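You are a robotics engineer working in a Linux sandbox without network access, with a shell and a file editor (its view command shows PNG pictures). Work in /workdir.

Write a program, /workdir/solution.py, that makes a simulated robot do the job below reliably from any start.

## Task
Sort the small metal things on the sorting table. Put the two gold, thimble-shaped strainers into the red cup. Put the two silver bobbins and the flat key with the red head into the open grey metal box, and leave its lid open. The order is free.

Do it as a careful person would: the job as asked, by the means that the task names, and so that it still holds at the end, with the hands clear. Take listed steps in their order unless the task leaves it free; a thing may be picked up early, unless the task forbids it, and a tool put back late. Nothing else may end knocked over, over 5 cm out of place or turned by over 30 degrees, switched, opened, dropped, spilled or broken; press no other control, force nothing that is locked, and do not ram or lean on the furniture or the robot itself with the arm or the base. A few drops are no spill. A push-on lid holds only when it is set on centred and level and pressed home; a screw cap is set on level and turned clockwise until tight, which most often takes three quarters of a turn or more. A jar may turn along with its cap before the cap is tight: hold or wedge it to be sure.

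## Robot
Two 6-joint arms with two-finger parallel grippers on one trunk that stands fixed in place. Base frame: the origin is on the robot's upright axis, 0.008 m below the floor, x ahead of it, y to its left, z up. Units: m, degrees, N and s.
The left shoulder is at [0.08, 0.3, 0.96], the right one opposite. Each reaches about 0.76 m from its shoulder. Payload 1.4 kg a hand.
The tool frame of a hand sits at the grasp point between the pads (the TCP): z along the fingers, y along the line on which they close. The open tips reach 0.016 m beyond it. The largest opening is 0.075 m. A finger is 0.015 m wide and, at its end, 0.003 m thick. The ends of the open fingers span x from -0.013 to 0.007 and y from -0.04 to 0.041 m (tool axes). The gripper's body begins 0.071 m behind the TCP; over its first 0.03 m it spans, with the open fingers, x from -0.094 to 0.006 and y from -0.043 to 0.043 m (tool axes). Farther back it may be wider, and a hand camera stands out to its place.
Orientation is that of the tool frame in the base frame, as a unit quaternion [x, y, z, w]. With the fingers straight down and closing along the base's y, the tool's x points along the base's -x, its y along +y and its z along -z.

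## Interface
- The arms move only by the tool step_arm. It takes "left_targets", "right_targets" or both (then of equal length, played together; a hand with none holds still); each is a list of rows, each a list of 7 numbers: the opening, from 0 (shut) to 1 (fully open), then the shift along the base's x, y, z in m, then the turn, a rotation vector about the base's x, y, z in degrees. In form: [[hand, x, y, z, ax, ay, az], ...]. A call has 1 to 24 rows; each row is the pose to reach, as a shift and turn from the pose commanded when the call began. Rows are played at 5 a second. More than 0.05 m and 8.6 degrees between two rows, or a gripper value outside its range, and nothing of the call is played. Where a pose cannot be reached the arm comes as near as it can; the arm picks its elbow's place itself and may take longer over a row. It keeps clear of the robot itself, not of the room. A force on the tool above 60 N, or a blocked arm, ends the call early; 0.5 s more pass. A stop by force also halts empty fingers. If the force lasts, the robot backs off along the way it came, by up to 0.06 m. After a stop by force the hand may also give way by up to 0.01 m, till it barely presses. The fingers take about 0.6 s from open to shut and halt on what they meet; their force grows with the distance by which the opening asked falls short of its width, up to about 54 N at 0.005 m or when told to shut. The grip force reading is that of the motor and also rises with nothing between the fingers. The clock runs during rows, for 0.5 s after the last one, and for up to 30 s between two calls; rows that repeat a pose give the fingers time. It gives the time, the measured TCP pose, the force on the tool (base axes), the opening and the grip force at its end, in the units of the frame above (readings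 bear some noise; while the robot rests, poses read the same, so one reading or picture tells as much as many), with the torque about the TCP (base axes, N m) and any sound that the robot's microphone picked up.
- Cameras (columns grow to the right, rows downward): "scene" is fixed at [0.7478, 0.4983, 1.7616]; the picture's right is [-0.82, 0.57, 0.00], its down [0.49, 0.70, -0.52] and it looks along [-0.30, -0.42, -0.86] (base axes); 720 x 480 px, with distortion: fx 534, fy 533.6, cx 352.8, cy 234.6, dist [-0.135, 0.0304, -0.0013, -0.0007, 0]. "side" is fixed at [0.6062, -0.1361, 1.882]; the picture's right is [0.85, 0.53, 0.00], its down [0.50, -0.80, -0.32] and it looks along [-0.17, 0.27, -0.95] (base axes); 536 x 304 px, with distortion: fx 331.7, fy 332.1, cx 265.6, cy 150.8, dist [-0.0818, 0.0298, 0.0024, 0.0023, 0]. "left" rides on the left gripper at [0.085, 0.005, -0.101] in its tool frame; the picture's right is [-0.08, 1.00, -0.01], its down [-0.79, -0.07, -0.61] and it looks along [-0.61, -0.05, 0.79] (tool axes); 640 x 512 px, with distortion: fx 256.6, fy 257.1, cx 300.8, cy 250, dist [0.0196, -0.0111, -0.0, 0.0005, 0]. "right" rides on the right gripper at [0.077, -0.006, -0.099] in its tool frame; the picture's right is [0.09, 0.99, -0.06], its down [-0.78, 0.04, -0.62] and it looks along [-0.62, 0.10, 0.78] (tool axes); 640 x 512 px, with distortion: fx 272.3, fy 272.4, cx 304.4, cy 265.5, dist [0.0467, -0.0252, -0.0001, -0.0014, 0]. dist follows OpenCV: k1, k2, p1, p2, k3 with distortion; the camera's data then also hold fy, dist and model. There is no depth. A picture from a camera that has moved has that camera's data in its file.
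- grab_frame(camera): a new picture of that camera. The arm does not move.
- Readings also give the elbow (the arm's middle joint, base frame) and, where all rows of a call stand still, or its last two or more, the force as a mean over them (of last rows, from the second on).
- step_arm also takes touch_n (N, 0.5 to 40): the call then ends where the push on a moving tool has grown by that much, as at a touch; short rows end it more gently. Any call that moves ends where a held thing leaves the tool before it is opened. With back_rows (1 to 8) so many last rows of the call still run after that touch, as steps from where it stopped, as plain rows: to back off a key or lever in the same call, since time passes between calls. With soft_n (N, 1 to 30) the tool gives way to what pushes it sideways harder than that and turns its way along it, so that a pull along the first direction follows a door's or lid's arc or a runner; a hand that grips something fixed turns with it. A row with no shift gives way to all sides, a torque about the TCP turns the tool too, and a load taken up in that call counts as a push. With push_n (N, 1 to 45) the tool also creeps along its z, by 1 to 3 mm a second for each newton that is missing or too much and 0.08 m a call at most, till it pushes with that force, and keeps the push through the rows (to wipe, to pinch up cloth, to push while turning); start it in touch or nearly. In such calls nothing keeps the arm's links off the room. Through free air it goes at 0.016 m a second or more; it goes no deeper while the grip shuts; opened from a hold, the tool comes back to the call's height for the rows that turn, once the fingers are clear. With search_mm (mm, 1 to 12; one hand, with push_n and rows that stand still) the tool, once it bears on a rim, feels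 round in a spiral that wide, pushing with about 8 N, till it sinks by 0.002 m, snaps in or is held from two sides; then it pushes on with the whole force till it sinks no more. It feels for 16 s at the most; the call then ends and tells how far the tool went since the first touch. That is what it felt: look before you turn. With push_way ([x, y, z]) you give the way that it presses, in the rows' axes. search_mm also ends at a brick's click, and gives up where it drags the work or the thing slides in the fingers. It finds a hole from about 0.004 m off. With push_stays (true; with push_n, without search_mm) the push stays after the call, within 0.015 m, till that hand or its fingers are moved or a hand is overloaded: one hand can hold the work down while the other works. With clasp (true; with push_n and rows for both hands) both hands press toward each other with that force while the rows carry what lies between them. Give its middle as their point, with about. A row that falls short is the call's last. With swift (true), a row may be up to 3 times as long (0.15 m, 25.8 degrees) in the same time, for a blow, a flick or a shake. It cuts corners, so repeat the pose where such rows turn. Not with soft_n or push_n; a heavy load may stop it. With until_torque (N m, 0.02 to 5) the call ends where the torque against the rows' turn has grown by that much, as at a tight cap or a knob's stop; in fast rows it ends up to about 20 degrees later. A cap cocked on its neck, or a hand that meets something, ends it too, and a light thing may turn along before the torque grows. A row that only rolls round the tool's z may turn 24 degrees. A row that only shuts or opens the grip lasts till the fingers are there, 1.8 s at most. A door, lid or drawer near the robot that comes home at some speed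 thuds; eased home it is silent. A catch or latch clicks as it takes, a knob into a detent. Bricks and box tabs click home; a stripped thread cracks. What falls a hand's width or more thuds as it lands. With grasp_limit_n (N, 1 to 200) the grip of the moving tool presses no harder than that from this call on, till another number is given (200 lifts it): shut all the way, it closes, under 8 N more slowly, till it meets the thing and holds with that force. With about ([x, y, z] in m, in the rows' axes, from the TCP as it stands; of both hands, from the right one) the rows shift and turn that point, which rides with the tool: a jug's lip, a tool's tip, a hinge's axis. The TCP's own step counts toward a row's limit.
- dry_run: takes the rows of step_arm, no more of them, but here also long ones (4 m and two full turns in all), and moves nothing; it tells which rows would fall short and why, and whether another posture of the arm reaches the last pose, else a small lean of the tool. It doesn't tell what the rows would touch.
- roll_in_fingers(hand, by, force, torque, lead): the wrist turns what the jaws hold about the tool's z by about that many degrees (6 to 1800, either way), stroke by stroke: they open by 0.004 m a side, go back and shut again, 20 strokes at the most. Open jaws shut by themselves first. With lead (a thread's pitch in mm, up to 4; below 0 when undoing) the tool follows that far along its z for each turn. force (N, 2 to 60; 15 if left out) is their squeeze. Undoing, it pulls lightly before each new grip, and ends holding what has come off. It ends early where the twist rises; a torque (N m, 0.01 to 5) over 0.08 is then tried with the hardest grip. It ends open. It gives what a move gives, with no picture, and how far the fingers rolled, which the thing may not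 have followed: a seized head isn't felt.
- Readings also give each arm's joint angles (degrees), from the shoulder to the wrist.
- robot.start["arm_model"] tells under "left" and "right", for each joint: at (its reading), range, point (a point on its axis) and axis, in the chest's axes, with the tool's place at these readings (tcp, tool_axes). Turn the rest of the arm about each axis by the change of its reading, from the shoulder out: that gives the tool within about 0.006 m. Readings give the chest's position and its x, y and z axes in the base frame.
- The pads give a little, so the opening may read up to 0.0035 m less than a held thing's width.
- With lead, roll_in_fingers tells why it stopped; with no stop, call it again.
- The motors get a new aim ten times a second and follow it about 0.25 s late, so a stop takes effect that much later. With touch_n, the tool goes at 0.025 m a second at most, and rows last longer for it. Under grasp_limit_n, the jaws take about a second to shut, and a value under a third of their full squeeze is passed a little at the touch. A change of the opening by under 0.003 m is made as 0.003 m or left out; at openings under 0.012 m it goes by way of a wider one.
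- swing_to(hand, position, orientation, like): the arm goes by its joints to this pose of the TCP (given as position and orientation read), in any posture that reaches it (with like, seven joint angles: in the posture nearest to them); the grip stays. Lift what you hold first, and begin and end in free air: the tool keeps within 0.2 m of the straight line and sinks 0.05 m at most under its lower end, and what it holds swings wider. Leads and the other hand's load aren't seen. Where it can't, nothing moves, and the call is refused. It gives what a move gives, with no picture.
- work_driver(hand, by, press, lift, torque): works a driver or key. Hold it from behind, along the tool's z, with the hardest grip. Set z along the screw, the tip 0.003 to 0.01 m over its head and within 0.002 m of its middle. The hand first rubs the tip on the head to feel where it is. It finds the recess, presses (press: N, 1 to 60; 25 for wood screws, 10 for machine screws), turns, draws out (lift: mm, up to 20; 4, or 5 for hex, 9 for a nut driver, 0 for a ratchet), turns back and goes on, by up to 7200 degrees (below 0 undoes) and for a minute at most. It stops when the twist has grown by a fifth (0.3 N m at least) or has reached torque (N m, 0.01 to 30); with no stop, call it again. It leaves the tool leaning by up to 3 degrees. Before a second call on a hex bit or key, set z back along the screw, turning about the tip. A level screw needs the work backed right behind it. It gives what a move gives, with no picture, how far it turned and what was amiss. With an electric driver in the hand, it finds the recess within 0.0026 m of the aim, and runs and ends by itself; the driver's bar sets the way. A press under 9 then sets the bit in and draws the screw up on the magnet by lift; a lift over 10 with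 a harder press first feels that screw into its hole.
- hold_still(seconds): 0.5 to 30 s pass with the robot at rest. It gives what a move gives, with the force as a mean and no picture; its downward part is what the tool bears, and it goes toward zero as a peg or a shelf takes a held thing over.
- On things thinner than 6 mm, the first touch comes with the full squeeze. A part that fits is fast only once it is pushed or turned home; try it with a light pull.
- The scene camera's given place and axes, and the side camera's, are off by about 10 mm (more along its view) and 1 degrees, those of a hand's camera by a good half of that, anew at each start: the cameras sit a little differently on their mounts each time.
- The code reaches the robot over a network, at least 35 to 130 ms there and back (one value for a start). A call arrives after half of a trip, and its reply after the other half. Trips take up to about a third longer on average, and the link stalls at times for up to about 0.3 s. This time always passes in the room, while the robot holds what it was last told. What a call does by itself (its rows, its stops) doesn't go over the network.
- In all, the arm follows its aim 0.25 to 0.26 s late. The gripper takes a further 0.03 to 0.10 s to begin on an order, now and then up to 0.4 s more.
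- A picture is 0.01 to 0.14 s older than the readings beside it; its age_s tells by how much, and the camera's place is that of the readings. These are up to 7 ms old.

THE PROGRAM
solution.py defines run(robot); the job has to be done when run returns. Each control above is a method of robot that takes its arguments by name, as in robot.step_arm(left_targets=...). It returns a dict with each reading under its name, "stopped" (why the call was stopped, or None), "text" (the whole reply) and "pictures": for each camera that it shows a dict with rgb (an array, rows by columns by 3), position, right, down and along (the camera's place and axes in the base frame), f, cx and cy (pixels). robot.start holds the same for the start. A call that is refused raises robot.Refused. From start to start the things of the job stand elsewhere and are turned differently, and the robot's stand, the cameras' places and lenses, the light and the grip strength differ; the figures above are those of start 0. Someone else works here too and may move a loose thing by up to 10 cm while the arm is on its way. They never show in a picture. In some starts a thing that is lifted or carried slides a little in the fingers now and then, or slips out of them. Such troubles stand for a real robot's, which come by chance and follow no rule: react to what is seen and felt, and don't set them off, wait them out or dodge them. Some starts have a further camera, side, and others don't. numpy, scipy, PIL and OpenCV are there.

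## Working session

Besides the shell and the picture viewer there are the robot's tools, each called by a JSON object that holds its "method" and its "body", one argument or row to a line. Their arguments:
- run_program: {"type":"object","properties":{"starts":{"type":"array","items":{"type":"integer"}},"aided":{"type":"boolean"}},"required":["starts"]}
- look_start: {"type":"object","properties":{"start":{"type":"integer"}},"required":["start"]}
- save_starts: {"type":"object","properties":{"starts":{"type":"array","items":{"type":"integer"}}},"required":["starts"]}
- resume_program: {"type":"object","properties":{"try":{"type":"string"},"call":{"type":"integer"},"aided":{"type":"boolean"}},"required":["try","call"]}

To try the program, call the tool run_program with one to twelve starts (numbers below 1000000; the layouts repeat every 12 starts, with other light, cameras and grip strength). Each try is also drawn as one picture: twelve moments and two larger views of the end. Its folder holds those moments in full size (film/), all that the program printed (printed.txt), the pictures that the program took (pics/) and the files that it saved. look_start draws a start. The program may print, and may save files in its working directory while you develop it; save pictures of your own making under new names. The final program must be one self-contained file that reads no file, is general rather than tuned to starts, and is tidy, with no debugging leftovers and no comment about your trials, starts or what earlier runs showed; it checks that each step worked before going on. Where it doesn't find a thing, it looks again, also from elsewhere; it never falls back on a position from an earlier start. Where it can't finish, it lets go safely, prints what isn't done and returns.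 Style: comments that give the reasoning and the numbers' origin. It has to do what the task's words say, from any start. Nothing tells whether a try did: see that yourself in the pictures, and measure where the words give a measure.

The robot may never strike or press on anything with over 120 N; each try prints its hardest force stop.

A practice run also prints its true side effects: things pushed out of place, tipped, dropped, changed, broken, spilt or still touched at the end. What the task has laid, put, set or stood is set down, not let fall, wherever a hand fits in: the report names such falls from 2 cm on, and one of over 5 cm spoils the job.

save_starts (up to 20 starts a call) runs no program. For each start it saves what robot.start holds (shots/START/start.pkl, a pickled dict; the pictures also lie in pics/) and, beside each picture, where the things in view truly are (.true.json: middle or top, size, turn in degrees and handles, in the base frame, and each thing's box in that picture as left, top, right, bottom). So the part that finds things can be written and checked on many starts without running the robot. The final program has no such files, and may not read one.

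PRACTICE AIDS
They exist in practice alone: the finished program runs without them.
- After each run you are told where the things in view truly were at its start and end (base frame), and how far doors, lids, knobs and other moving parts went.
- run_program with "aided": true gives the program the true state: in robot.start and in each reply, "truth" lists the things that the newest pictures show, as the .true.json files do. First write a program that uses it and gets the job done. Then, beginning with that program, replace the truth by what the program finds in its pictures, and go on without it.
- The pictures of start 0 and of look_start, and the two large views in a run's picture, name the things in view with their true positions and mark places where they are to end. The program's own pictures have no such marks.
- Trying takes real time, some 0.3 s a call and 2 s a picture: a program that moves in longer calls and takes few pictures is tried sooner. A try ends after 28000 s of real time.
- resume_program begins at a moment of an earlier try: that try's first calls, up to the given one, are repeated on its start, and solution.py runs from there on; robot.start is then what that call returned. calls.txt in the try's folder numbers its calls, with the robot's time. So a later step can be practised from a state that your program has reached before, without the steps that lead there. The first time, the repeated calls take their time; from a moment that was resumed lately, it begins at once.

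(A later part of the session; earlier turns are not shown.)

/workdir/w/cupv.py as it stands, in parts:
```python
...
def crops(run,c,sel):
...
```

{"method": "run_program", "body": {
  "starts": [600,601,602,603,604,605,606,607,608,609,610,611]
}}

```text
start 600: the program ran to its end; ended at 306 s after 168 calls; force stops 0; side effects: none; picture: runs/035_start600/film.png
truly, at the start (base frame, m): inlet strainer middle [0.537, -0.001, 0.892], turned -53.0 degrees; coin cup middle [0.675, 0.017, 0.893], turned 60.0 degrees; inlet strainer middle [0.489, -0.16, 0.888], turned -150.0 degrees; bobbin middle [0.511, 0.119, 0.878], turned -85.0 degrees; cash box middle [0.561, 0.344, 0.894], turned -88.0 degrees; bobbin middle [0.449, 0.374, 0.874], turned 17.0 degrees; coin drawer key middle [0.423, 0.219, 0.871], turned -168.0 degrees; amenity tray middle [0.522, 0.06, 0.875], turned -81.0 degrees; cash box lid middle [0.69, 0.349, 1.001], turned to 105.0 degrees (shut 0.0, open 105.0); table napkin middle [0.465, 0.712, 0.886], its own corners [[0.482, 0.802, 0.868], [0.547, 0.669, 0.905], [0.467, 0.58, 0.87], [0.42, 0.737, 0.868]], 35% lying open; ticket printer print key middle [0.746, 0.341, 0.916], slid to -0.0 (shut 0.0, open 0.003)
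truly, at the end (base frame, m): inlet strainer middle [0.694, 0.015, 0.892], turned -74.0 degrees; coin cup middle [0.675, 0.015, 0.893], turned 60.0 degrees; inlet strainer middle [0.658, 0.013, 0.892], turned -120.0 degrees; bobbin middle [0.584, 0.276, 0.878], turned -58.0 degrees; cash box middle [0.561, 0.344, 0.894], turned -88.0 degrees; bobbin middle [0.543, 0.31, 0.878], turned 21.0 degrees; coin drawer key middle [0.527, 0.378, 0.875], turned -175.0 degrees; table napkin middle [0.465, 0.712, 0.886], its own corners [[0.482, 0.802, 0.868], [0.547, 0.669, 0.905], [0.467, 0.58, 0.87], [0.42, 0.737, 0.868]], 35% lying open; cash box lid middle [0.69, 0.349, 1.001], turned to 105.0 degrees (shut 0.0, open 105.0); amenity tray middle [0.522, 0.06, 0.875], turned -81.0 degrees
truly, parts that move: cash box lid turns from 0 (shut) to 105 (open) degrees: 105 at the start, 105 to 105 on the way, 105 at the end; ticket printer print key slides from 0 (shut) to 3 (open) mm: -0 at the start, -0 to -0 on the way, -0 at the end; ticket printer lid turns from 0 (shut) to 100 (open) degrees: -0 at the start, -0 to -0 on the way, -0 at the end; laundry scale tare button slides from 0 (shut) to 2 (open) mm: -0 at the start, -0 to -0 on the way, -0 at the end

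start 601: the program ran to its end; ended at 382 s after 196 calls; force stops 0; side effects: none; picture: runs/035_start601/film.png
truly, at the start (base frame, m): inlet strainer middle [0.441, -0.082, 0.88], turned -14.0 degrees; coin cup middle [0.628, -0.021, 0.881], turned 83.0 degrees; inlet strainer middle [0.576, -0.198, 0.876], turned 70.0 degrees; bobbin middle [0.479, 0.022, 0.866], turned 168.0 degrees; cash box middle [0.576, 0.232, 0.88], turned -95.0 degrees; bobbin middle [0.44, 0.375, 0.862], turned -34.0 degrees; coin drawer key middle [0.424, 0.153, 0.859], turned 26.0 degrees; amenity tray middle [0.481, -0.046, 0.863], turned -108.0 degrees; cash box lid middle [0.697, 0.221, 0.981], turned to 105.0 degrees (shut 0.0, open 105.0); table napkin middle [0.521, 0.615, 0.874], its own corners [[0.549, 0.702, 0.856], [0.596, 0.562, 0.893], [0.505, 0.485, 0.858], [0.479, 0.646, 0.856]], 35% lying open; ticket printer print key middle [0.751, 0.211, 0.904], slid to -0.0 (shut 0.0, open 0.003); laundry scale tare button middle [0.761, -0.131, 0.92], slid to -0.0 (shut 0.0, open 0.002); ticket printer middle [0.798, 0.207, 0.911], turned -95.0 degrees; wool scarf middle [0.693, 0.633, 0.893], its own corners [[0.703, 0.439, 0.882], [0.805, 0.376, 0.879], [0.635, 0.793, 0.895], [0.577, 0.874, 0.857]], 20% lying open
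truly, at the end (base frame, m): inlet strainer middle [0.621, -0.014, 0.872], turned 127.0 degrees; coin cup middle [0.629, -0.021, 0.881], turned 83.0 degrees; inlet strainer middle [0.646, -0.029, 0.88], turned 67.0 degrees; bobbin middle [0.597, 0.295, 0.866], turned -117.0 degrees; cash box middle [0.576, 0.232, 0.88], turned -95.0 degrees; bobbin middle [0.542, 0.269, 0.866], turned -53.0 degrees; coin drawer key middle [0.585, 0.204, 0.862], turned -7.0 degrees; table napkin middle [0.521, 0.615, 0.874], its own corners [[0.549, 0.702, 0.856], [0.596, 0.562, 0.893], [0.505, 0.485, 0.858], [0.479, 0.646, 0.856]], 35% lying open; amenity tray middle [0.481, -0.044, 0.863], turned -109.0 degrees
truly, parts that move: cash box lid turns from 0 (shut) to 105 (open) degrees: 105 at the start, 105 to 105 on the way, 105 at the end; ticket printer print key slides from 0 (shut) to 3 (open) mm: -0 at the start, -0 to -0 on the way, -0 at the end; laundry scale tare button slides from 0 (shut) to 2 (open) mm: -0 at the start, -0 to -0 on the way, -0 at the end; ticket printer lid turns from 0 (shut) to 100 (open) degrees: -0 at the start, -0 to -0 on the way, -0 at the end
Looking again, as the load slipped out of the fingers.

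start 602: the program ran to its end; ended at 299 s after 164 calls; force stops 0; side effects: none; picture: runs/035_start602/film.png
truly, at the start (base frame, m): inlet strainer middle [0.486, -0.031, 0.89], turned 70.0 degrees; coin cup middle [0.656, -0.001, 0.891], turned -126.0 degrees; inlet strainer middle [0.496, -0.15, 0.886], turned -145.0 degrees; bobbin middle [0.482, 0.033, 0.876], turned 29.0 degrees; cash box middle [0.568, 0.253, 0.892], turned -90.0 degrees; bobbin middle [0.441, 0.261, 0.872], turned 70.0 degrees; coin drawer key middle [0.442, 0.171, 0.869], turned -118.0 degrees; amenity tray middle [0.493, -0.01, 0.873], turned -85.0 degrees; cash box lid middle [0.698, 0.254, 1.0], turned to 105.0 degrees (shut 0.0, open 105.0); table napkin middle [0.485, 0.624, 0.884], its own corners [[0.505, 0.713, 0.866], [0.565, 0.578, 0.903], [0.482, 0.492, 0.868], [0.441, 0.651, 0.866]], 35% lying open; ticket printer print key middle [0.753, 0.244, 0.914], slid to -0.0 (shut 0.0, open 0.003); ticket printer middle [0.8, 0.244, 0.921], turned -90.0 degrees; laundry scale tare button middle [0.795, -0.137, 0.93], slid to -0.0 (shut 0.0, open 0.002); wool scarf middle [0.655, 0.658, 0.903], its own corners [[0.683, 0.466, 0.892], [0.791, 0.413, 0.89], [0.582, 0.811, 0.905], [0.517, 0.887, 0.867]], 20% lying open
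truly, at the end (base frame, m): inlet strainer middle [0.657, 0.014, 0.89], turned 75.0 degrees; coin cup middle [0.656, -0.001, 0.891], turned -126.0 degrees; inlet strainer middle [0.647, -0.018, 0.893], turned -121.0 degrees; bobbin middle [0.526, 0.183, 0.876], turned 56.0 degrees; cash box middle [0.568, 0.253, 0.892], turned -90.0 degrees; bobbin middle [0.566, 0.218, 0.876], turned 71.0 degrees; coin drawer key middle [0.555, 0.287, 0.873], turned 174.0 degrees; table napkin middle [0.485, 0.624, 0.884], its own corners [[0.505, 0.713, 0.866], [0.565, 0.578, 0.903], [0.482, 0.492, 0.868], [0.441, 0.651, 0.866]], 35% lying open; cash box lid middle [0.698, 0.254, 1.0], turned to 105.0 degrees (shut 0.0, open 105.0)
truly, parts that move: cash box lid turns from 0 (shut) to 105 (open) degrees: 105 at the start, 105 to 105 on the way, 105 at the end; ticket printer print key slides from 0 (shut) to 3 (open) mm: -0 at the start, -0 to -0 on the way, -0 at the end; laundry scale tare button slides from 0 (shut) to 2 (open) mm: -0 at the start, -0 to -0 on the way, -0 at the end; ticket printer lid turns from 0 (shut) to 100 (open) degrees: -0 at the start, -0 to -0 on the way, -0 at the end

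start 603: the program ran to its end; ended at 463 s after 243 calls; force stops 0; side effects: none; picture: runs/035_start603/film.png
truly, at the start (base frame, m): inlet strainer middle [0.494, -0.063, 0.888], turned -114.0 degrees; coin cup middle [0.681, -0.1, 0.889], turned 79.0 degrees; inlet strainer middle [0.509, -0.249, 0.884], turned -50.0 degrees; bobbin middle [0.508, 0.016, 0.874], turned 59.0 degrees; cash box middle [0.61, 0.217, 0.892], turned -94.0 degrees; bobbin middle [0.494, 0.33, 0.87], turned -139.0 degrees; coin drawer key middle [0.469, 0.234, 0.867], turned 91.0 degrees; amenity tray middle [0.52, -0.033, 0.871], turned -105.0 degrees; table napkin middle [0.556, 0.593, 0.882], its own corners [[0.583, 0.681, 0.864], [0.632, 0.541, 0.901], [0.543, 0.462, 0.866], [0.514, 0.623, 0.864]], 35% lying open; cash box lid middle [0.749, 0.207, 1.008], turned to 105.0 degrees (shut 0.0, open 105.0); ticket printer print key middle [0.794, 0.194, 0.912], slid to -0.0 (shut 0.0, open 0.003); laundry scale tare button middle [0.814, -0.213, 0.928], slid to -0.0 (shut 0.0, open 0.002)
truly, at the end (base frame, m): inlet strainer middle [0.694, -0.103, 0.888], turned -155.0 degrees; coin cup middle [0.676, -0.096, 0.889], turned 79.0 degrees; inlet strainer middle [0.663, -0.095, 0.884], turned -91.0 degrees; bobbin middle [0.63, 0.279, 0.875], turned 83.0 degrees; cash box middle [0.61, 0.217, 0.892], turned -94.0 degrees; bobbin middle [0.59, 0.255, 0.875], turned -142.0 degrees; coin drawer key middle [0.568, 0.176, 0.871], turned 171.0 degrees; table napkin middle [0.556, 0.593, 0.882], its own corners [[0.583, 0.681, 0.864], [0.632, 0.541, 0.901], [0.543, 0.462, 0.866], [0.514, 0.623, 0.864]], 35% lying open
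truly, parts that move: cash box lid turns from 0 (shut) to 105 (open) degrees: 105 at the start, 105 to 105 on the way, 105 at the end; ticket printer print key slides from 0 (shut) to 3 (open) mm: -0 at the start, -0 to -0 on the way, -0 at the end; laundry scale tare button slides from 0 (shut) to 2 (open) mm: -0 at the start, -0 to -0 on the way, -0 at the end; ticket printer lid turns from 0 (shut) to 100 (open) degrees: -0 at the start, -0 to -0 on the way, -0 at the end
Looking again, as the strainer is no longer where it was.
Looking again, as the strainer is no longer where it was.
Looking again, as the load slipped out of the fingers.

start 604: the program ran to its end; ended at 445 s after 220 calls; force stops 0; side effects: none; picture: runs/035_start604/film.png
truly, at the start (base frame, m): inlet strainer middle [0.541, -0.106, 0.877], turned -156.0 degrees; coin cup middle [0.683, -0.158, 0.878], turned -63.0 degrees; inlet strainer middle [0.453, -0.268, 0.873], turned -9.0 degrees; bobbin middle [0.53, 0.012, 0.863], turned -57.0 degrees; cash box middle [0.605, 0.207, 0.881], turned -93.0 degrees; bobbin middle [0.458, 0.27, 0.859], turned -84.0 degrees; coin drawer key middle [0.474, 0.218, 0.856], turned 14.0 degrees; amenity tray middle [0.536, -0.053, 0.86], turned -80.0 degrees; table napkin middle [0.546, 0.582, 0.871], its own corners [[0.572, 0.67, 0.854], [0.623, 0.531, 0.89], [0.535, 0.451, 0.855], [0.504, 0.611, 0.854]], 35% lying open; cash box lid middle [0.744, 0.198, 0.996], turned to 105.0 degrees (shut 0.0, open 105.0); ticket printer print key middle [0.789, 0.186, 0.901], slid to -0.0 (shut 0.0, open 0.003); laundry scale tare button middle [0.831, -0.231, 0.917], slid to -0.0 (shut 0.0, open 0.002); wool scarf middle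 [0.718, 0.606, 0.89], its own corners [[0.734, 0.412, 0.879], [0.838, 0.352, 0.877], [0.655, 0.763, 0.893], [0.595, 0.843, 0.854]], 20% lying open
truly, at the end (base frame, m): inlet strainer middle [0.685, -0.138, 0.877], turned -148.0 degrees; coin cup middle [0.684, -0.153, 0.878], turned -63.0 degrees; inlet strainer middle [0.677, -0.169, 0.877], turned 58.0 degrees; bobbin middle [0.609, 0.136, 0.864], turned -24.0 degrees; cash box middle [0.605, 0.207, 0.881], turned -93.0 degrees; coin drawer key middle [0.591, 0.172, 0.86], turned -10.0 degrees; table napkin middle [0.546, 0.582, 0.871], its own corners [[0.572, 0.67, 0.854], [0.623, 0.531, 0.89], [0.535, 0.451, 0.855], [0.504, 0.611, 0.854]], 35% lying open
truly, parts that move: cash box lid turns from 0 (shut) to 105 (open) degrees: 105 at the start, 105 to 105 on the way, 105 at the end; ticket printer print key slides from 0 (shut) to 3 (open) mm: -0 at the start, -0 to -0 on the way, -0 at the end; laundry scale tare button slides from 0 (shut) to 2 (open) mm: -0 at the start, -0 to -0 on the way, -0 at the end; ticket printer lid turns from 0 (shut) to 100 (open) degrees: -0 at the start, -0 to -0 on the way, -0 at the end
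Looking again, as the bobbin is no longer where it was.

start 605: the program ran to its end; ended at 293 s after 163 calls; force stops 0; side effects: none; picture: runs/035_start605/film.png
truly, at the start (base frame, m): inlet strainer middle [0.509, -0.062, 0.892], turned -82.0 degrees; coin cup middle [0.641, -0.098, 0.893], turned -80.0 degrees; inlet strainer middle [0.485, -0.304, 0.888], turned -18.0 degrees; bobbin middle [0.511, -0.003, 0.879], turned 177.0 degrees; cash box middle [0.566, 0.2, 0.893], turned -86.0 degrees; bobbin middle [0.398, 0.259, 0.875], turned -135.0 degrees; coin drawer key middle [0.428, 0.09, 0.871], turned -115.0 degrees; amenity tray middle [0.516, -0.063, 0.875], turned -94.0 degrees; table napkin middle [0.444, 0.564, 0.886], its own corners [[0.457, 0.655, 0.869], [0.527, 0.524, 0.905], [0.45, 0.433, 0.87], [0.398, 0.588, 0.869]], 35% lying open; cash box lid middle [0.686, 0.209, 0.992], turned to 105.0 degrees (shut 0.0, open 105.0); laundry scale tare button middle [0.796, -0.188, 0.932], slid to -0.0 (shut 0.0, open 0.002); wool scarf middle [0.611, 0.611, 0.905], its own corners [[0.653, 0.421, 0.894], [0.764, 0.376, 0.892], [0.526, 0.758, 0.908], [0.456, 0.829, 0.87]], 20% lying open
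truly, at the end (base frame, m): inlet strainer middle [0.649, -0.112, 0.892], turned -123.0 degrees; coin cup middle [0.641, -0.098, 0.893], turned -81.0 degrees; inlet strainer middle [0.634, -0.083, 0.892], turned 17.0 degrees; bobbin middle [0.589, 0.136, 0.878], turned -160.0 degrees; cash box middle [0.566, 0.2, 0.893], turned -86.0 degrees; bobbin middle [0.562, 0.23, 0.878], turned -142.0 degrees; coin drawer key middle [0.561, 0.161, 0.875], turned -11.0 degrees; table napkin middle [0.444, 0.564, 0.886], its own corners [[0.457, 0.655, 0.869], [0.527, 0.524, 0.905], [0.45, 0.433, 0.87], [0.398, 0.588, 0.869]], 35% lying open; wool scarf middle [0.611, 0.611, 0.905], its own corners [[0.653, 0.421, 0.894], [0.764, 0.376, 0.892], [0.526, 0.758, 0.908], [0.456, 0.829, 0.87]], 20% lying open; amenity tray middle [0.516, -0.063, 0.875], turned -94.0 degrees
truly, parts that move: cash box lid turns from 0 (shut) to 105 (open) degrees: 105 at the start, 105 to 105 on the way, 105 at the end; laundry scale tare button slides from 0 (shut) to 2 (open) mm: -0 at the start, -0 to -0 on the way, -0 at the end; ticket printer lid turns from 0 (shut) to 100 (open) degrees: -0 at the start, -0 to -0 on the way, -0 at the end; ticket printer print key slides from 0 (shut) to 3 (open) mm: -0 at the start, -0 to -0 on the way, -0 at the end

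start 606: the program ran to its end; ended at 292 s after 165 calls; force stops 0; side effects: none; picture: runs/035_start606/film.png
truly, at the start (base frame, m): inlet strainer middle [0.487, -0.031, 0.883], turned -88.0 degrees; coin cup middle [0.716, -0.117, 0.884], turned 22.0 degrees; inlet strainer middle [0.453, -0.243, 0.879], turned 42.0 degrees; bobbin middle [0.526, 0.003, 0.869], turned -127.0 degrees; cash box middle [0.605, 0.246, 0.885], turned -95.0 degrees; bobbin middle [0.457, 0.228, 0.865], turned 113.0 degrees; coin drawer key middle [0.468, 0.135, 0.862], turned 54.0 degrees; amenity tray middle [0.508, -0.035, 0.866], turned -102.0 degrees; cash box lid middle [0.733, 0.234, 0.992], turned to 105.0 degrees (shut 0.0, open 105.0); table napkin middle [0.559, 0.624, 0.877], its own corners [[0.588, 0.71, 0.859], [0.634, 0.57, 0.896], [0.544, 0.493, 0.861], [0.518, 0.654, 0.859]], 35% lying open; ticket printer print key middle [0.788, 0.219, 0.907], slid to -0.0 (shut 0.0, open 0.003); laundry scale tare button middle [0.818, -0.183, 0.923], slid to -0.0 (shut 0.0, open 0.002)
truly, at the end (base frame, m): inlet strainer middle [0.72, -0.102, 0.883], turned -74.0 degrees; coin cup middle [0.716, -0.118, 0.884], turned 21.0 degrees; inlet strainer middle [0.694, -0.122, 0.887], turned 52.0 degrees; bobbin middle [0.615, 0.175, 0.869], turned -100.0 degrees; cash box middle [0.605, 0.246, 0.885], turned -95.0 degrees; bobbin middle [0.583, 0.214, 0.869], turned 118.0 degrees; coin drawer key middle [0.603, 0.283, 0.866], turned -7.0 degrees; table napkin middle [0.559, 0.624, 0.877], its own corners [[0.588, 0.71, 0.859], [0.634, 0.57, 0.896], [0.544, 0.493, 0.861], [0.518, 0.654, 0.859]], 35% lying open
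truly, parts that move: cash box lid turns from 0 (shut) to 105 (open) degrees: 105 at the start, 105 to 105 on the way, 105 at the end; ticket printer print key slides from 0 (shut) to 3 (open) mm: -0 at the start, -0 to -0 on the way, -0 at the end; laundry scale tare button slides from 0 (shut) to 2 (open) mm: -0 at the start, -0 to -0 on the way, -0 at the end; ticket printer lid turns from 0 (shut) to 100 (open) degrees: -0 at the start, -0 to -0 on the way, -0 at the end

start 607: the program ran to its end; ended at 300 s after 170 calls; force stops 0; side effects: none; picture: runs/035_start607/film.png
truly, at the start (base frame, m): inlet strainer middle [0.519, 0.06, 0.893], turned -145.0 degrees; coin cup middle [0.677, 0.113, 0.894], turned 109.0 degrees; inlet strainer middle [0.522, -0.134, 0.889], turned -106.0 degrees; bobbin middle [0.493, 0.146, 0.879], turned 14.0 degrees; cash box middle [0.543, 0.353, 0.896], turned -88.0 degrees; bobbin middle [0.396, 0.483, 0.875], turned 118.0 degrees; coin drawer key middle [0.406, 0.241, 0.872], turned 152.0 degrees; amenity tray middle [0.501, 0.088, 0.876], turned -98.0 degrees; cash box lid middle [0.675, 0.358, 1.005], turned to 105.0 degrees (shut 0.0, open 105.0); table napkin middle [0.446, 0.721, 0.887], its own corners [[0.463, 0.81, 0.869], [0.528, 0.677, 0.906], [0.448, 0.589, 0.871], [0.401, 0.745, 0.869]], 35% lying open
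truly, at the end (base frame, m): inlet strainer middle [0.682, 0.132, 0.893], turned -119.0 degrees; coin cup middle [0.676, 0.116, 0.894], turned 107.0 degrees; inlet strainer middle [0.684, 0.1, 0.896], turned -126.0 degrees; bobbin middle [0.5, 0.425, 0.879], turned 40.0 degrees; cash box middle [0.543, 0.353, 0.896], turned -88.0 degrees; bobbin middle [0.541, 0.392, 0.879], turned 95.0 degrees; coin drawer key middle [0.512, 0.315, 0.876], turned -174.0 degrees; table napkin middle [0.446, 0.721, 0.887], its own corners [[0.463, 0.81, 0.869], [0.528, 0.677, 0.906], [0.448, 0.589, 0.871], [0.401, 0.745, 0.869]], 35% lying open; cash box lid middle [0.675, 0.358, 1.005], turned to 105.0 degrees (shut 0.0, open 105.0); amenity tray middle [0.501, 0.088, 0.876], turned -98.0 degrees
truly, parts that move: cash box lid turns from 0 (shut) to 105 (open) degrees: 105 at the start, 105 to 105 on the way, 105 at the end; ticket printer lid turns from 0 (shut) to 100 (open) degrees: -0 at the start, -0 to -0 on the way, -0 at the end; laundry scale tare button slides from 0 (shut) to 2 (open) mm: -0 at the start, -0 to -0 on the way, -0 at the end; ticket printer print key slides from 0 (shut) to 3 (open) mm: -0 at the start, -0 to -0 on the way, -0 at the end

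start 608: the program ran to its end; ended at 313 s after 171 calls; force stops 0; side effects: none; picture: runs/035_start608/film.png
truly, at the start (base frame, m): inlet strainer middle [0.493, -0.035, 0.885], turned -141.0 degrees; coin cup middle [0.683, 0.017, 0.886], turned -22.0 degrees; inlet strainer middle [0.425, -0.198, 0.881], turned -143.0 degrees; bobbin middle [0.456, 0.071, 0.871], turned 43.0 degrees; cash box middle [0.564, 0.278, 0.889], turned -91.0 degrees; bobbin middle [0.45, 0.403, 0.867], turned 101.0 degrees; coin drawer key middle [0.423, 0.231, 0.864], turned -120.0 degrees; amenity tray middle [0.48, 0.023, 0.868], turned -89.0 degrees; cash box lid middle [0.704, 0.277, 1.005], turned to 105.0 degrees (shut 0.0, open 105.0); ticket printer print key middle [0.751, 0.276, 0.909], slid to -0.0 (shut 0.0, open 0.003); table napkin middle [0.489, 0.66, 0.879], its own corners [[0.511, 0.749, 0.861], [0.568, 0.613, 0.898], [0.484, 0.529, 0.863], [0.446, 0.687, 0.861]], 35% lying open; ticket printer middle [0.799, 0.276, 0.916], turned -91.0 degrees; laundry scale tare button middle [0.785, -0.092, 0.925], slid to -0.0 (shut 0.0, open 0.002)
truly, at the end (base frame, m): inlet strainer middle [0.691, 0.006, 0.885], turned -133.0 degrees; coin cup middle [0.682, 0.015, 0.886], turned -21.0 degrees; inlet strainer middle [0.676, 0.032, 0.878], turned 110.0 degrees; bobbin middle [0.58, 0.203, 0.872], turned 71.0 degrees; cash box middle [0.564, 0.278, 0.889], turned -91.0 degrees; bobbin middle [0.563, 0.314, 0.872], turned 114.0 degrees; coin drawer key middle [0.526, 0.243, 0.868], turned 177.0 degrees; table napkin middle [0.489, 0.66, 0.879], its own corners [[0.511, 0.749, 0.861], [0.568, 0.613, 0.898], [0.484, 0.529, 0.863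], [0.446, 0.687, 0.861]], 35% lying open; cash box lid middle [0.704, 0.277, 1.005], turned to 105.0 degrees (shut 0.0, open 105.0)
truly, parts that move: cash box lid turns from 0 (shut) to 105 (open) degrees: 105 at the start, 105 to 105 on the way, 105 at the end; ticket printer print key slides from 0 (shut) to 3 (open) mm: -0 at the start, -0 to -0 on the way, -0 at the end; laundry scale tare button slides from 0 (shut) to 2 (open) mm: -0 at the start, -0 to -0 on the way, -0 at the end; ticket printer lid turns from 0 (shut) to 100 (open) degrees: -0 at the start, -0 to -0 on the way, -0 at the end

start 609: the program ran to its end; ended at 359 s after 197 calls; force stops 0; side effects: none; picture: runs/035_start609/film.png
truly, at the start (base frame, m): inlet strainer middle [0.552, -0.074, 0.875], turned 48.0 degrees; coin cup middle [0.647, -0.168, 0.876], turned 158.0 degrees; inlet strainer middle [0.429, -0.205, 0.871], turned -108.0 degrees; bobbin middle [0.544, -0.02, 0.862], turned -121.0 degrees; cash box middle [0.62, 0.193, 0.877], turned -97.0 degrees; bobbin middle [0.503, 0.26, 0.858], turned 20.0 degrees; coin drawer key middle [0.457, 0.184, 0.854], turned 117.0 degrees; amenity tray middle [0.529, -0.042, 0.858], turned -107.0 degrees; table napkin middle [0.575, 0.582, 0.869], its own corners [[0.606, 0.668, 0.852], [0.649, 0.527, 0.888], [0.557, 0.452, 0.853], [0.535, 0.614, 0.852]], 35% lying open; cash box lid middle [0.746, 0.179, 0.982], turned to 105.0 degrees (shut 0.0, open 105.0); laundry scale tare button middle [0.77, -0.223, 0.915], slid to -0.0 (shut 0.0, open 0.002)
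truly, at the end (base frame, m): inlet strainer middle [0.657, -0.177, 0.875], turned -17.0 degrees; coin cup middle [0.644, -0.162, 0.876], turned 155.0 degrees; inlet strainer middle [0.644, -0.146, 0.875], turned -92.0 degrees; bobbin middle [0.57, 0.13, 0.861], turned -98.0 degrees; cash box middle [0.62, 0.193, 0.877], turned -97.0 degrees; bobbin middle [0.616, 0.159, 0.861], turned 15.0 degrees; coin drawer key middle [0.589, 0.228, 0.858], turned 169.0 degrees; table napkin middle [0.575, 0.582, 0.869], its own corners [[0.606, 0.668, 0.852], [0.649, 0.527, 0.888], [0.557, 0.452, 0.853], [0.535, 0.614, 0.852]], 35% lying open
truly, parts that move: cash box lid turns from 0 (shut) to 105 (open) degrees: 105 at the start, 105 to 105 on the way, 105 at the end; laundry scale tare button slides from 0 (shut) to 2 (open) mm: -0 at the start, -0 to -0 on the way, -0 at the end; ticket printer lid turns from 0 (shut) to 100 (open) degrees: -0 at the start, -0 to -0 on the way, -0 at the end; ticket printer print key slides from 0 (shut) to 3 (open) mm: -0 at the start, -0 to -0 on the way, -0 at the end
Looking again, as the strainer is no longer where it was.

start 610: the program ran to its end; ended at 313 s after 174 calls; force stops 0; side effects: none; picture: runs/035_start610/film.png
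truly, at the start (base frame, m): inlet strainer middle [0.545, -0.082, 0.893], turned 47.0 degrees; coin cup middle [0.705, -0.039, 0.894], turned 161.0 degrees; inlet strainer middle [0.602, -0.285, 0.889], turned -122.0 degrees; bobbin middle [0.54, 0.03, 0.879], turned -128.0 degrees; cash box middle [0.637, 0.203, 0.893], turned -96.0 degrees; bobbin middle [0.497, 0.24, 0.875], turned -158.0 degrees; coin drawer key middle [0.483, 0.13, 0.872], turned -109.0 degrees; table napkin middle [0.588, 0.587, 0.887], its own corners [[0.619, 0.674, 0.869], [0.663, 0.533, 0.906], [0.571, 0.457, 0.871], [0.548, 0.618, 0.869]], 35% lying open; amenity tray middle [0.537, -0.041, 0.876], turned -89.0 degrees; cash box lid middle [0.758, 0.19, 0.994], turned to 105.0 degrees (shut 0.0, open 105.0); ticket printer print key middle [0.812, 0.179, 0.917], slid to -0.0 (shut 0.0, open 0.003)
truly, at the end (base frame, m): inlet strainer middle [0.696, -0.042, 0.885], turned 68.0 degrees; coin cup middle [0.707, -0.037, 0.894], turned 160.0 degrees; inlet strainer middle [0.722, -0.028, 0.893], turned -79.0 degrees; bobbin middle [0.591, 0.144, 0.879], turned -68.0 degrees; cash box middle [0.637, 0.203, 0.893], turned -96.0 degrees; bobbin middle [0.631, 0.169, 0.879], turned -160.0 degrees; coin drawer key middle [0.63, 0.232, 0.875], turned -9.0 degrees; table napkin middle [0.588, 0.587, 0.887], its own corners [[0.619, 0.674, 0.869], [0.663, 0.533, 0.906], [0.571, 0.457, 0.871], [0.548, 0.618, 0.869]], 35% lying open
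truly, parts that move: cash box lid turns from 0 (shut) to 105 (open) degrees: 105 at the start, 105 to 105 on the way, 105 at the end; ticket printer print key slides from 0 (shut) to 3 (open) mm: -0 at the start, -0 to -0 on the way, -0 at the end; laundry scale tare button slides from 0 (shut) to 2 (open) mm: -0 at the start, -0 to -0 on the way, -0 at the end; ticket printer lid turns from 0 (shut) to 100 (open) degrees: -0 at the start, -0 to -0 on the way, -0 at the end

start 611: the program ran to its end; ended at 298 s after 169 calls; force stops 0; side effects: none; picture: runs/035_start611/film.png
truly, at the start (base frame, m): inlet strainer middle [0.596, -0.082, 0.886], turned 86.0 degrees; coin cup middle [0.749, -0.024, 0.888], turned 96.0 degrees; inlet strainer middle [0.704, -0.213, 0.882], turned 1.0 degrees; bobbin middle [0.594, -0.016, 0.873], turned 157.0 degrees; cash box middle [0.652, 0.21, 0.89], turned -93.0 degrees; bobbin middle [0.514, 0.231, 0.869], turned 68.0 degrees; coin drawer key middle [0.521, 0.167, 0.865], turned -56.0 degrees; amenity tray middle [0.584, -0.065, 0.869], turned -91.0 degrees; table napkin middle [0.589, 0.586, 0.881], its own corners [[0.614, 0.673, 0.863], [0.667, 0.535, 0.899], [0.579, 0.454, 0.864], [0.547, 0.614, 0.863]], 35% lying open; cash box lid middle [0.786, 0.204, 1.001], turned to 105.0 degrees (shut 0.0, open 105.0)
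truly, at the end (base frame, m): inlet strainer middle [0.734, -0.006, 0.886], turned 78.0 degrees; coin cup middle [0.743, -0.021, 0.888], turned 92.0 degrees; inlet strainer middle [0.757, -0.034, 0.886], turned 62.0 degrees; bobbin middle [0.672, 0.136, 0.873], turned 136.0 degrees; cash box middle [0.652, 0.21, 0.89], turned -93.0 degrees; bobbin middle [0.629, 0.175, 0.873], turned 89.0 degrees; coin drawer key middle [0.645, 0.244, 0.87], turned -8.0 degrees; table napkin middle [0.589, 0.586, 0.881], its own corners [[0.614, 0.673, 0.863], [0.667, 0.535, 0.899], [0.579, 0.454, 0.864], [0.547, 0.614, 0.863]], 35% lying open
truly, parts that move: cash box lid turns from 0 (shut) to 105 (open) degrees: 105 at the start, 105 to 105 on the way, 105 at the end; ticket printer print key slides from 0 (shut) to 3 (open) mm: -0 at the start, -0 to -0 on the way, -0 at the end; laundry scale tare button slides from 0 (shut) to 2 (open) mm: -0 at the start, -0 to -0 on the way, -0 at the end; ticket printer lid turns from 0 (shut) to 100 (open) degrees: -0 at the start, -0 to -0 on the way, -0 at the end
```

```bash
cd /workdir; cmp solution.py w/final_v4.py && echo same; ls runs/035_start604; ls runs/035_start604/pics | tail -20; cat runs/035_start604/printed.txt | tail -30; cat w/cupv.py
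```

```text
same
calls.txt
film
film.png
pics
printed.txt
solution.py
234_right.json
234_right.png
236_right.json
236_right.png
239_right.json
239_right.png
241_right.json
241_right.png
243_right.json
243_right.png
245_right.json
245_right.png
248_left.json
248_left.png
250_left.json
250_left.png
253_left.json
253_left.png
255_left.json
255_left.png
Looking again, as the bobbin is no longer where it was.
import sys,glob,json,cv2,numpy as np
def crops(run,c,sel):
    out=[]
    for f in sorted(glob.glob(f'../runs/{run}/pics/*.png')):
        n=f.split('/')[-1][:-4]
        if not sel(int(n[:3])): continue
        p=json.load(open(f[:-3]+'json')); A=np.array([p['right'],p['down'],p['along']]); l=A@(np.array(c)-p['position'])
        if l[2]<.03: continue
        u=(p['cx']+p['f']*l[0]/l[2],p['cy']+p['f']*l[1]/l[2])
        if not(0<u[0]<640 and 0<u[1]<512) or l[2]>.36: continue
        r=int(p['f']*.085/l[2]); im=cv2.resize(cv2.getRectSubPix(cv2.imread(f),(2*r,2*r),u),(256,256),interpolation=cv2.INTER_CUBIC)[::-1,::-1].copy()
        cv2.putText(im,n,(3,15),0,.5,(0,255,0),1); out.append(im)
    return out
if __name__=='__main__':
    o=crops(sys.argv[1],eval(sys.argv[2]),lambda n:n>70)
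    o=o[:25]+[np.zeros((256,256,3),np.uint8)]*(-len(o[:25])%5)
    cv2.imwrite(sys.argv[3],np.vstack([np.hstack(o[k:k+5]) for k in range(0,len(o),5)]))
```

```bash
cd /workdir/w; python - <<'E'
import cupv, cv2, numpy as np
o=cupv.crops('035_start604',[.605,.207,.86],lambda n:n>70)
print(len(o))
o=o[-20:]
o=o+[np.zeros((256,256,3),np.uint8)]*(-len(o)%5)
cv2.imwrite('c604.png',np.vstack([np.hstack(o[k:k+5]) for k in range(0,len(o),5)]))
E
ls ../runs/035_start604/film
```

```text
16
00_0s.png
01_18s.png
02_41s.png
03_57s.png
04_110s.png
05_132s.png
06_164s.png
07_194s.png
08_243s.png
09_291s.png
10_389s.png
11_445s.png
```

View /workdir/runs/035_start604/film.png

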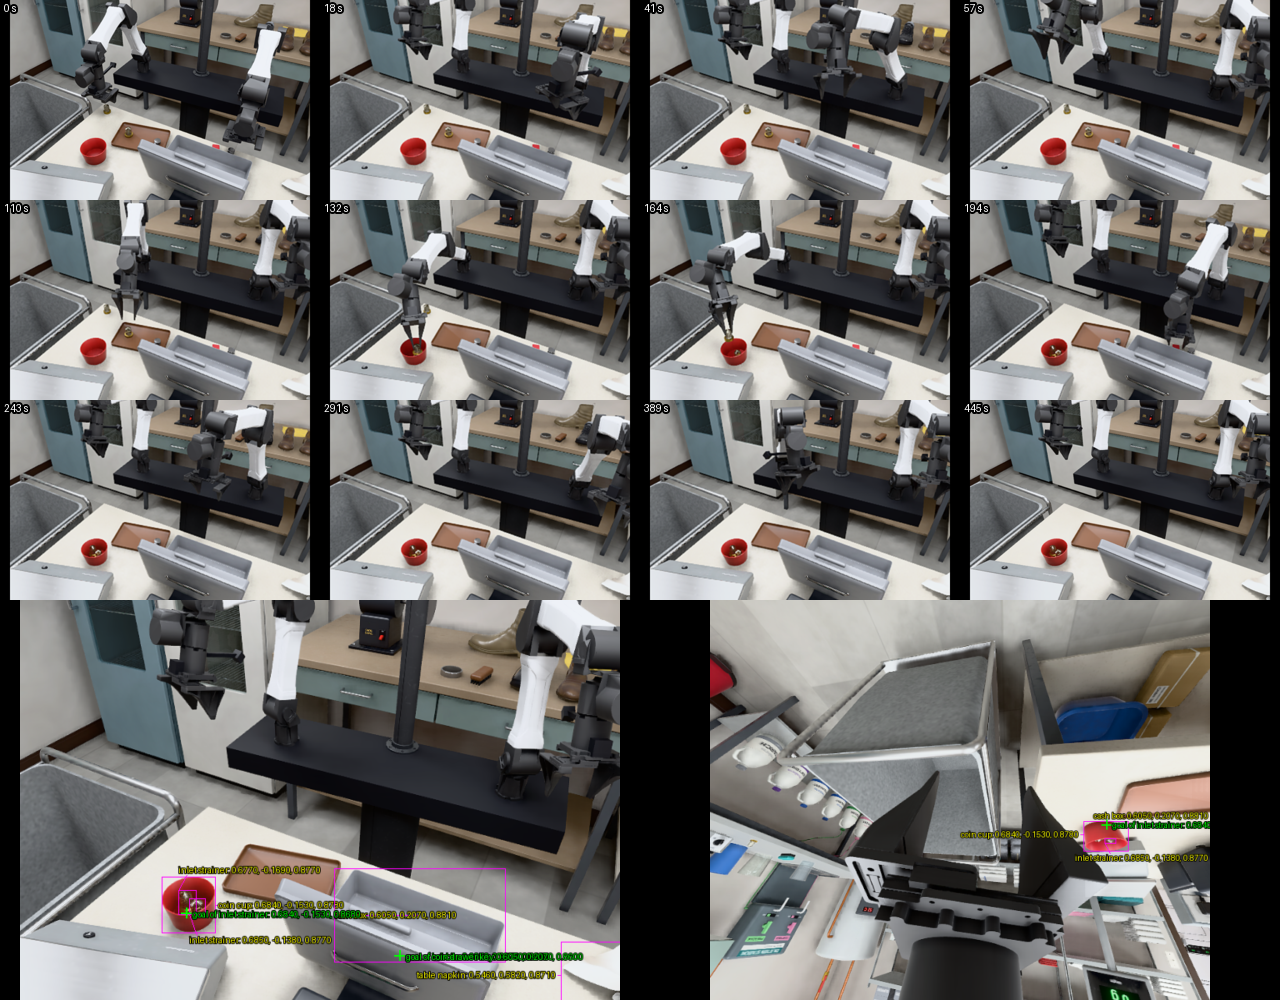

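View /workdir/w/c604.png

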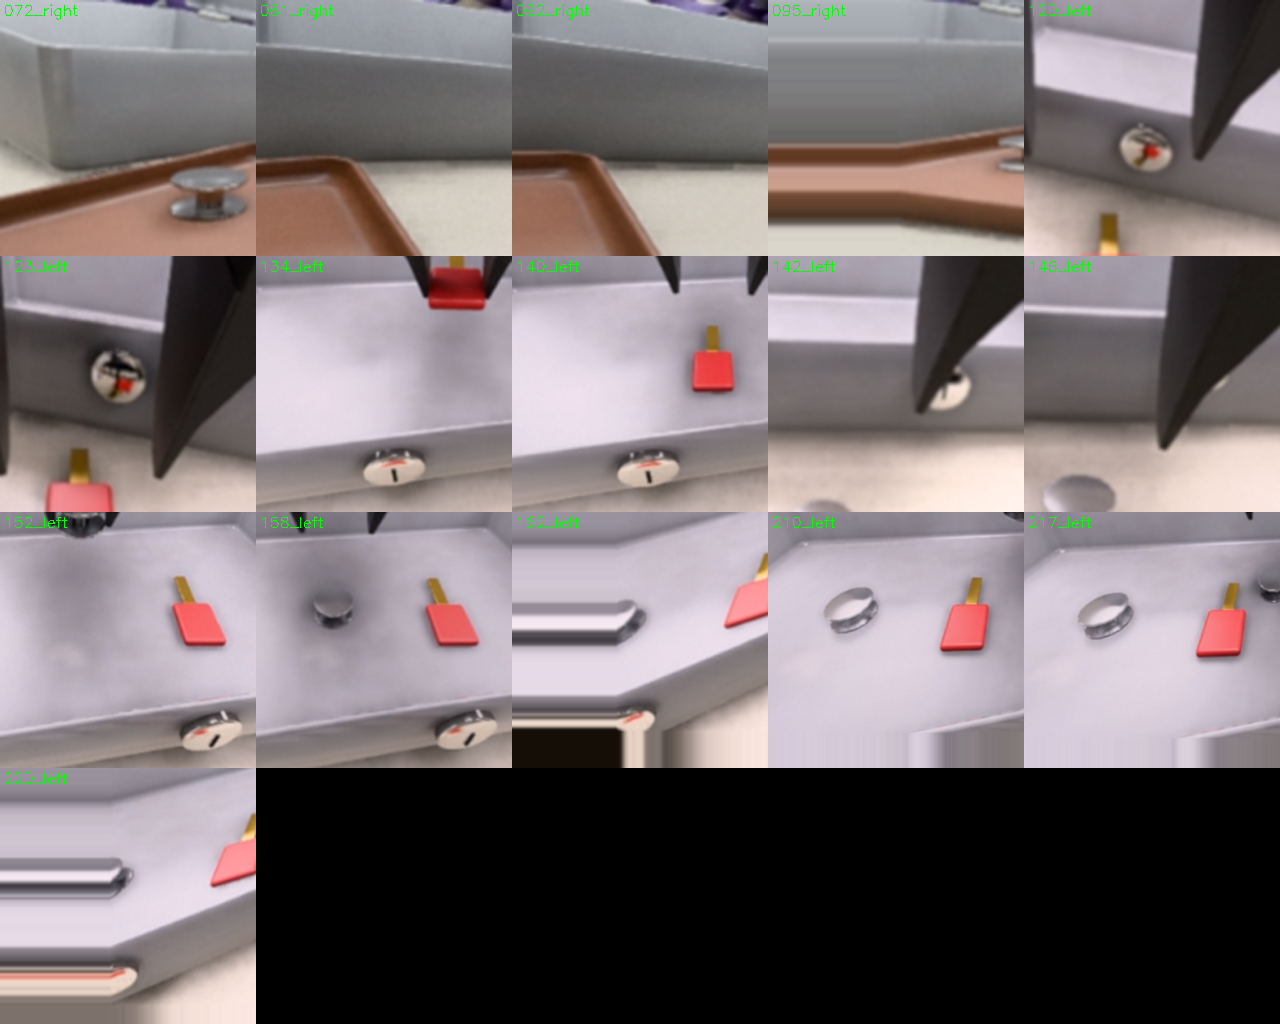

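View /workdir/runs/035_start604/pics/217_left.png

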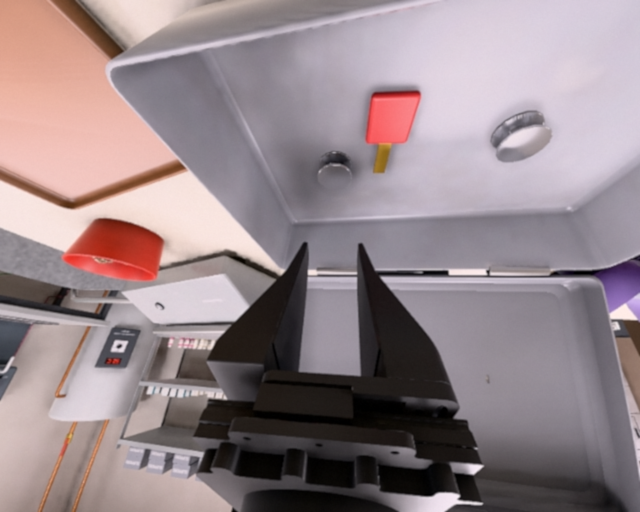

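```bash
cd /workdir; cmp solution.py runs/035_start604/solution.py && echo "same as tried"; python -c "import solution; print(solution.run)"; grep -nEi "truth|dbg|open\(|imwrite|start [0-9]|trial|earlier run" solution.py; wc -l solution.py; for d in runs/035_start*; do echo "== $d"; cat $d/printed.txt; done
```

```text
same as tried
<function run at 0x7efc9d0b02c0>
1428 solution.py
== runs/035_start600
== runs/035_start601
Looking again, as the load slipped out of the fingers.
== runs/035_start602
== runs/035_start603
Looking again, as the strainer is no longer where it was.
Looking again, as the strainer is no longer where it was.
Looking again, as the load slipped out of the fingers.
== runs/035_start604
Looking again, as the bobbin is no longer where it was.
== runs/035_start605
== runs/035_start606
== runs/035_start607
== runs/035_start608
== runs/035_start609
Looking again, as the strainer is no longer where it was.
== runs/035_start610
== runs/035_start611
```

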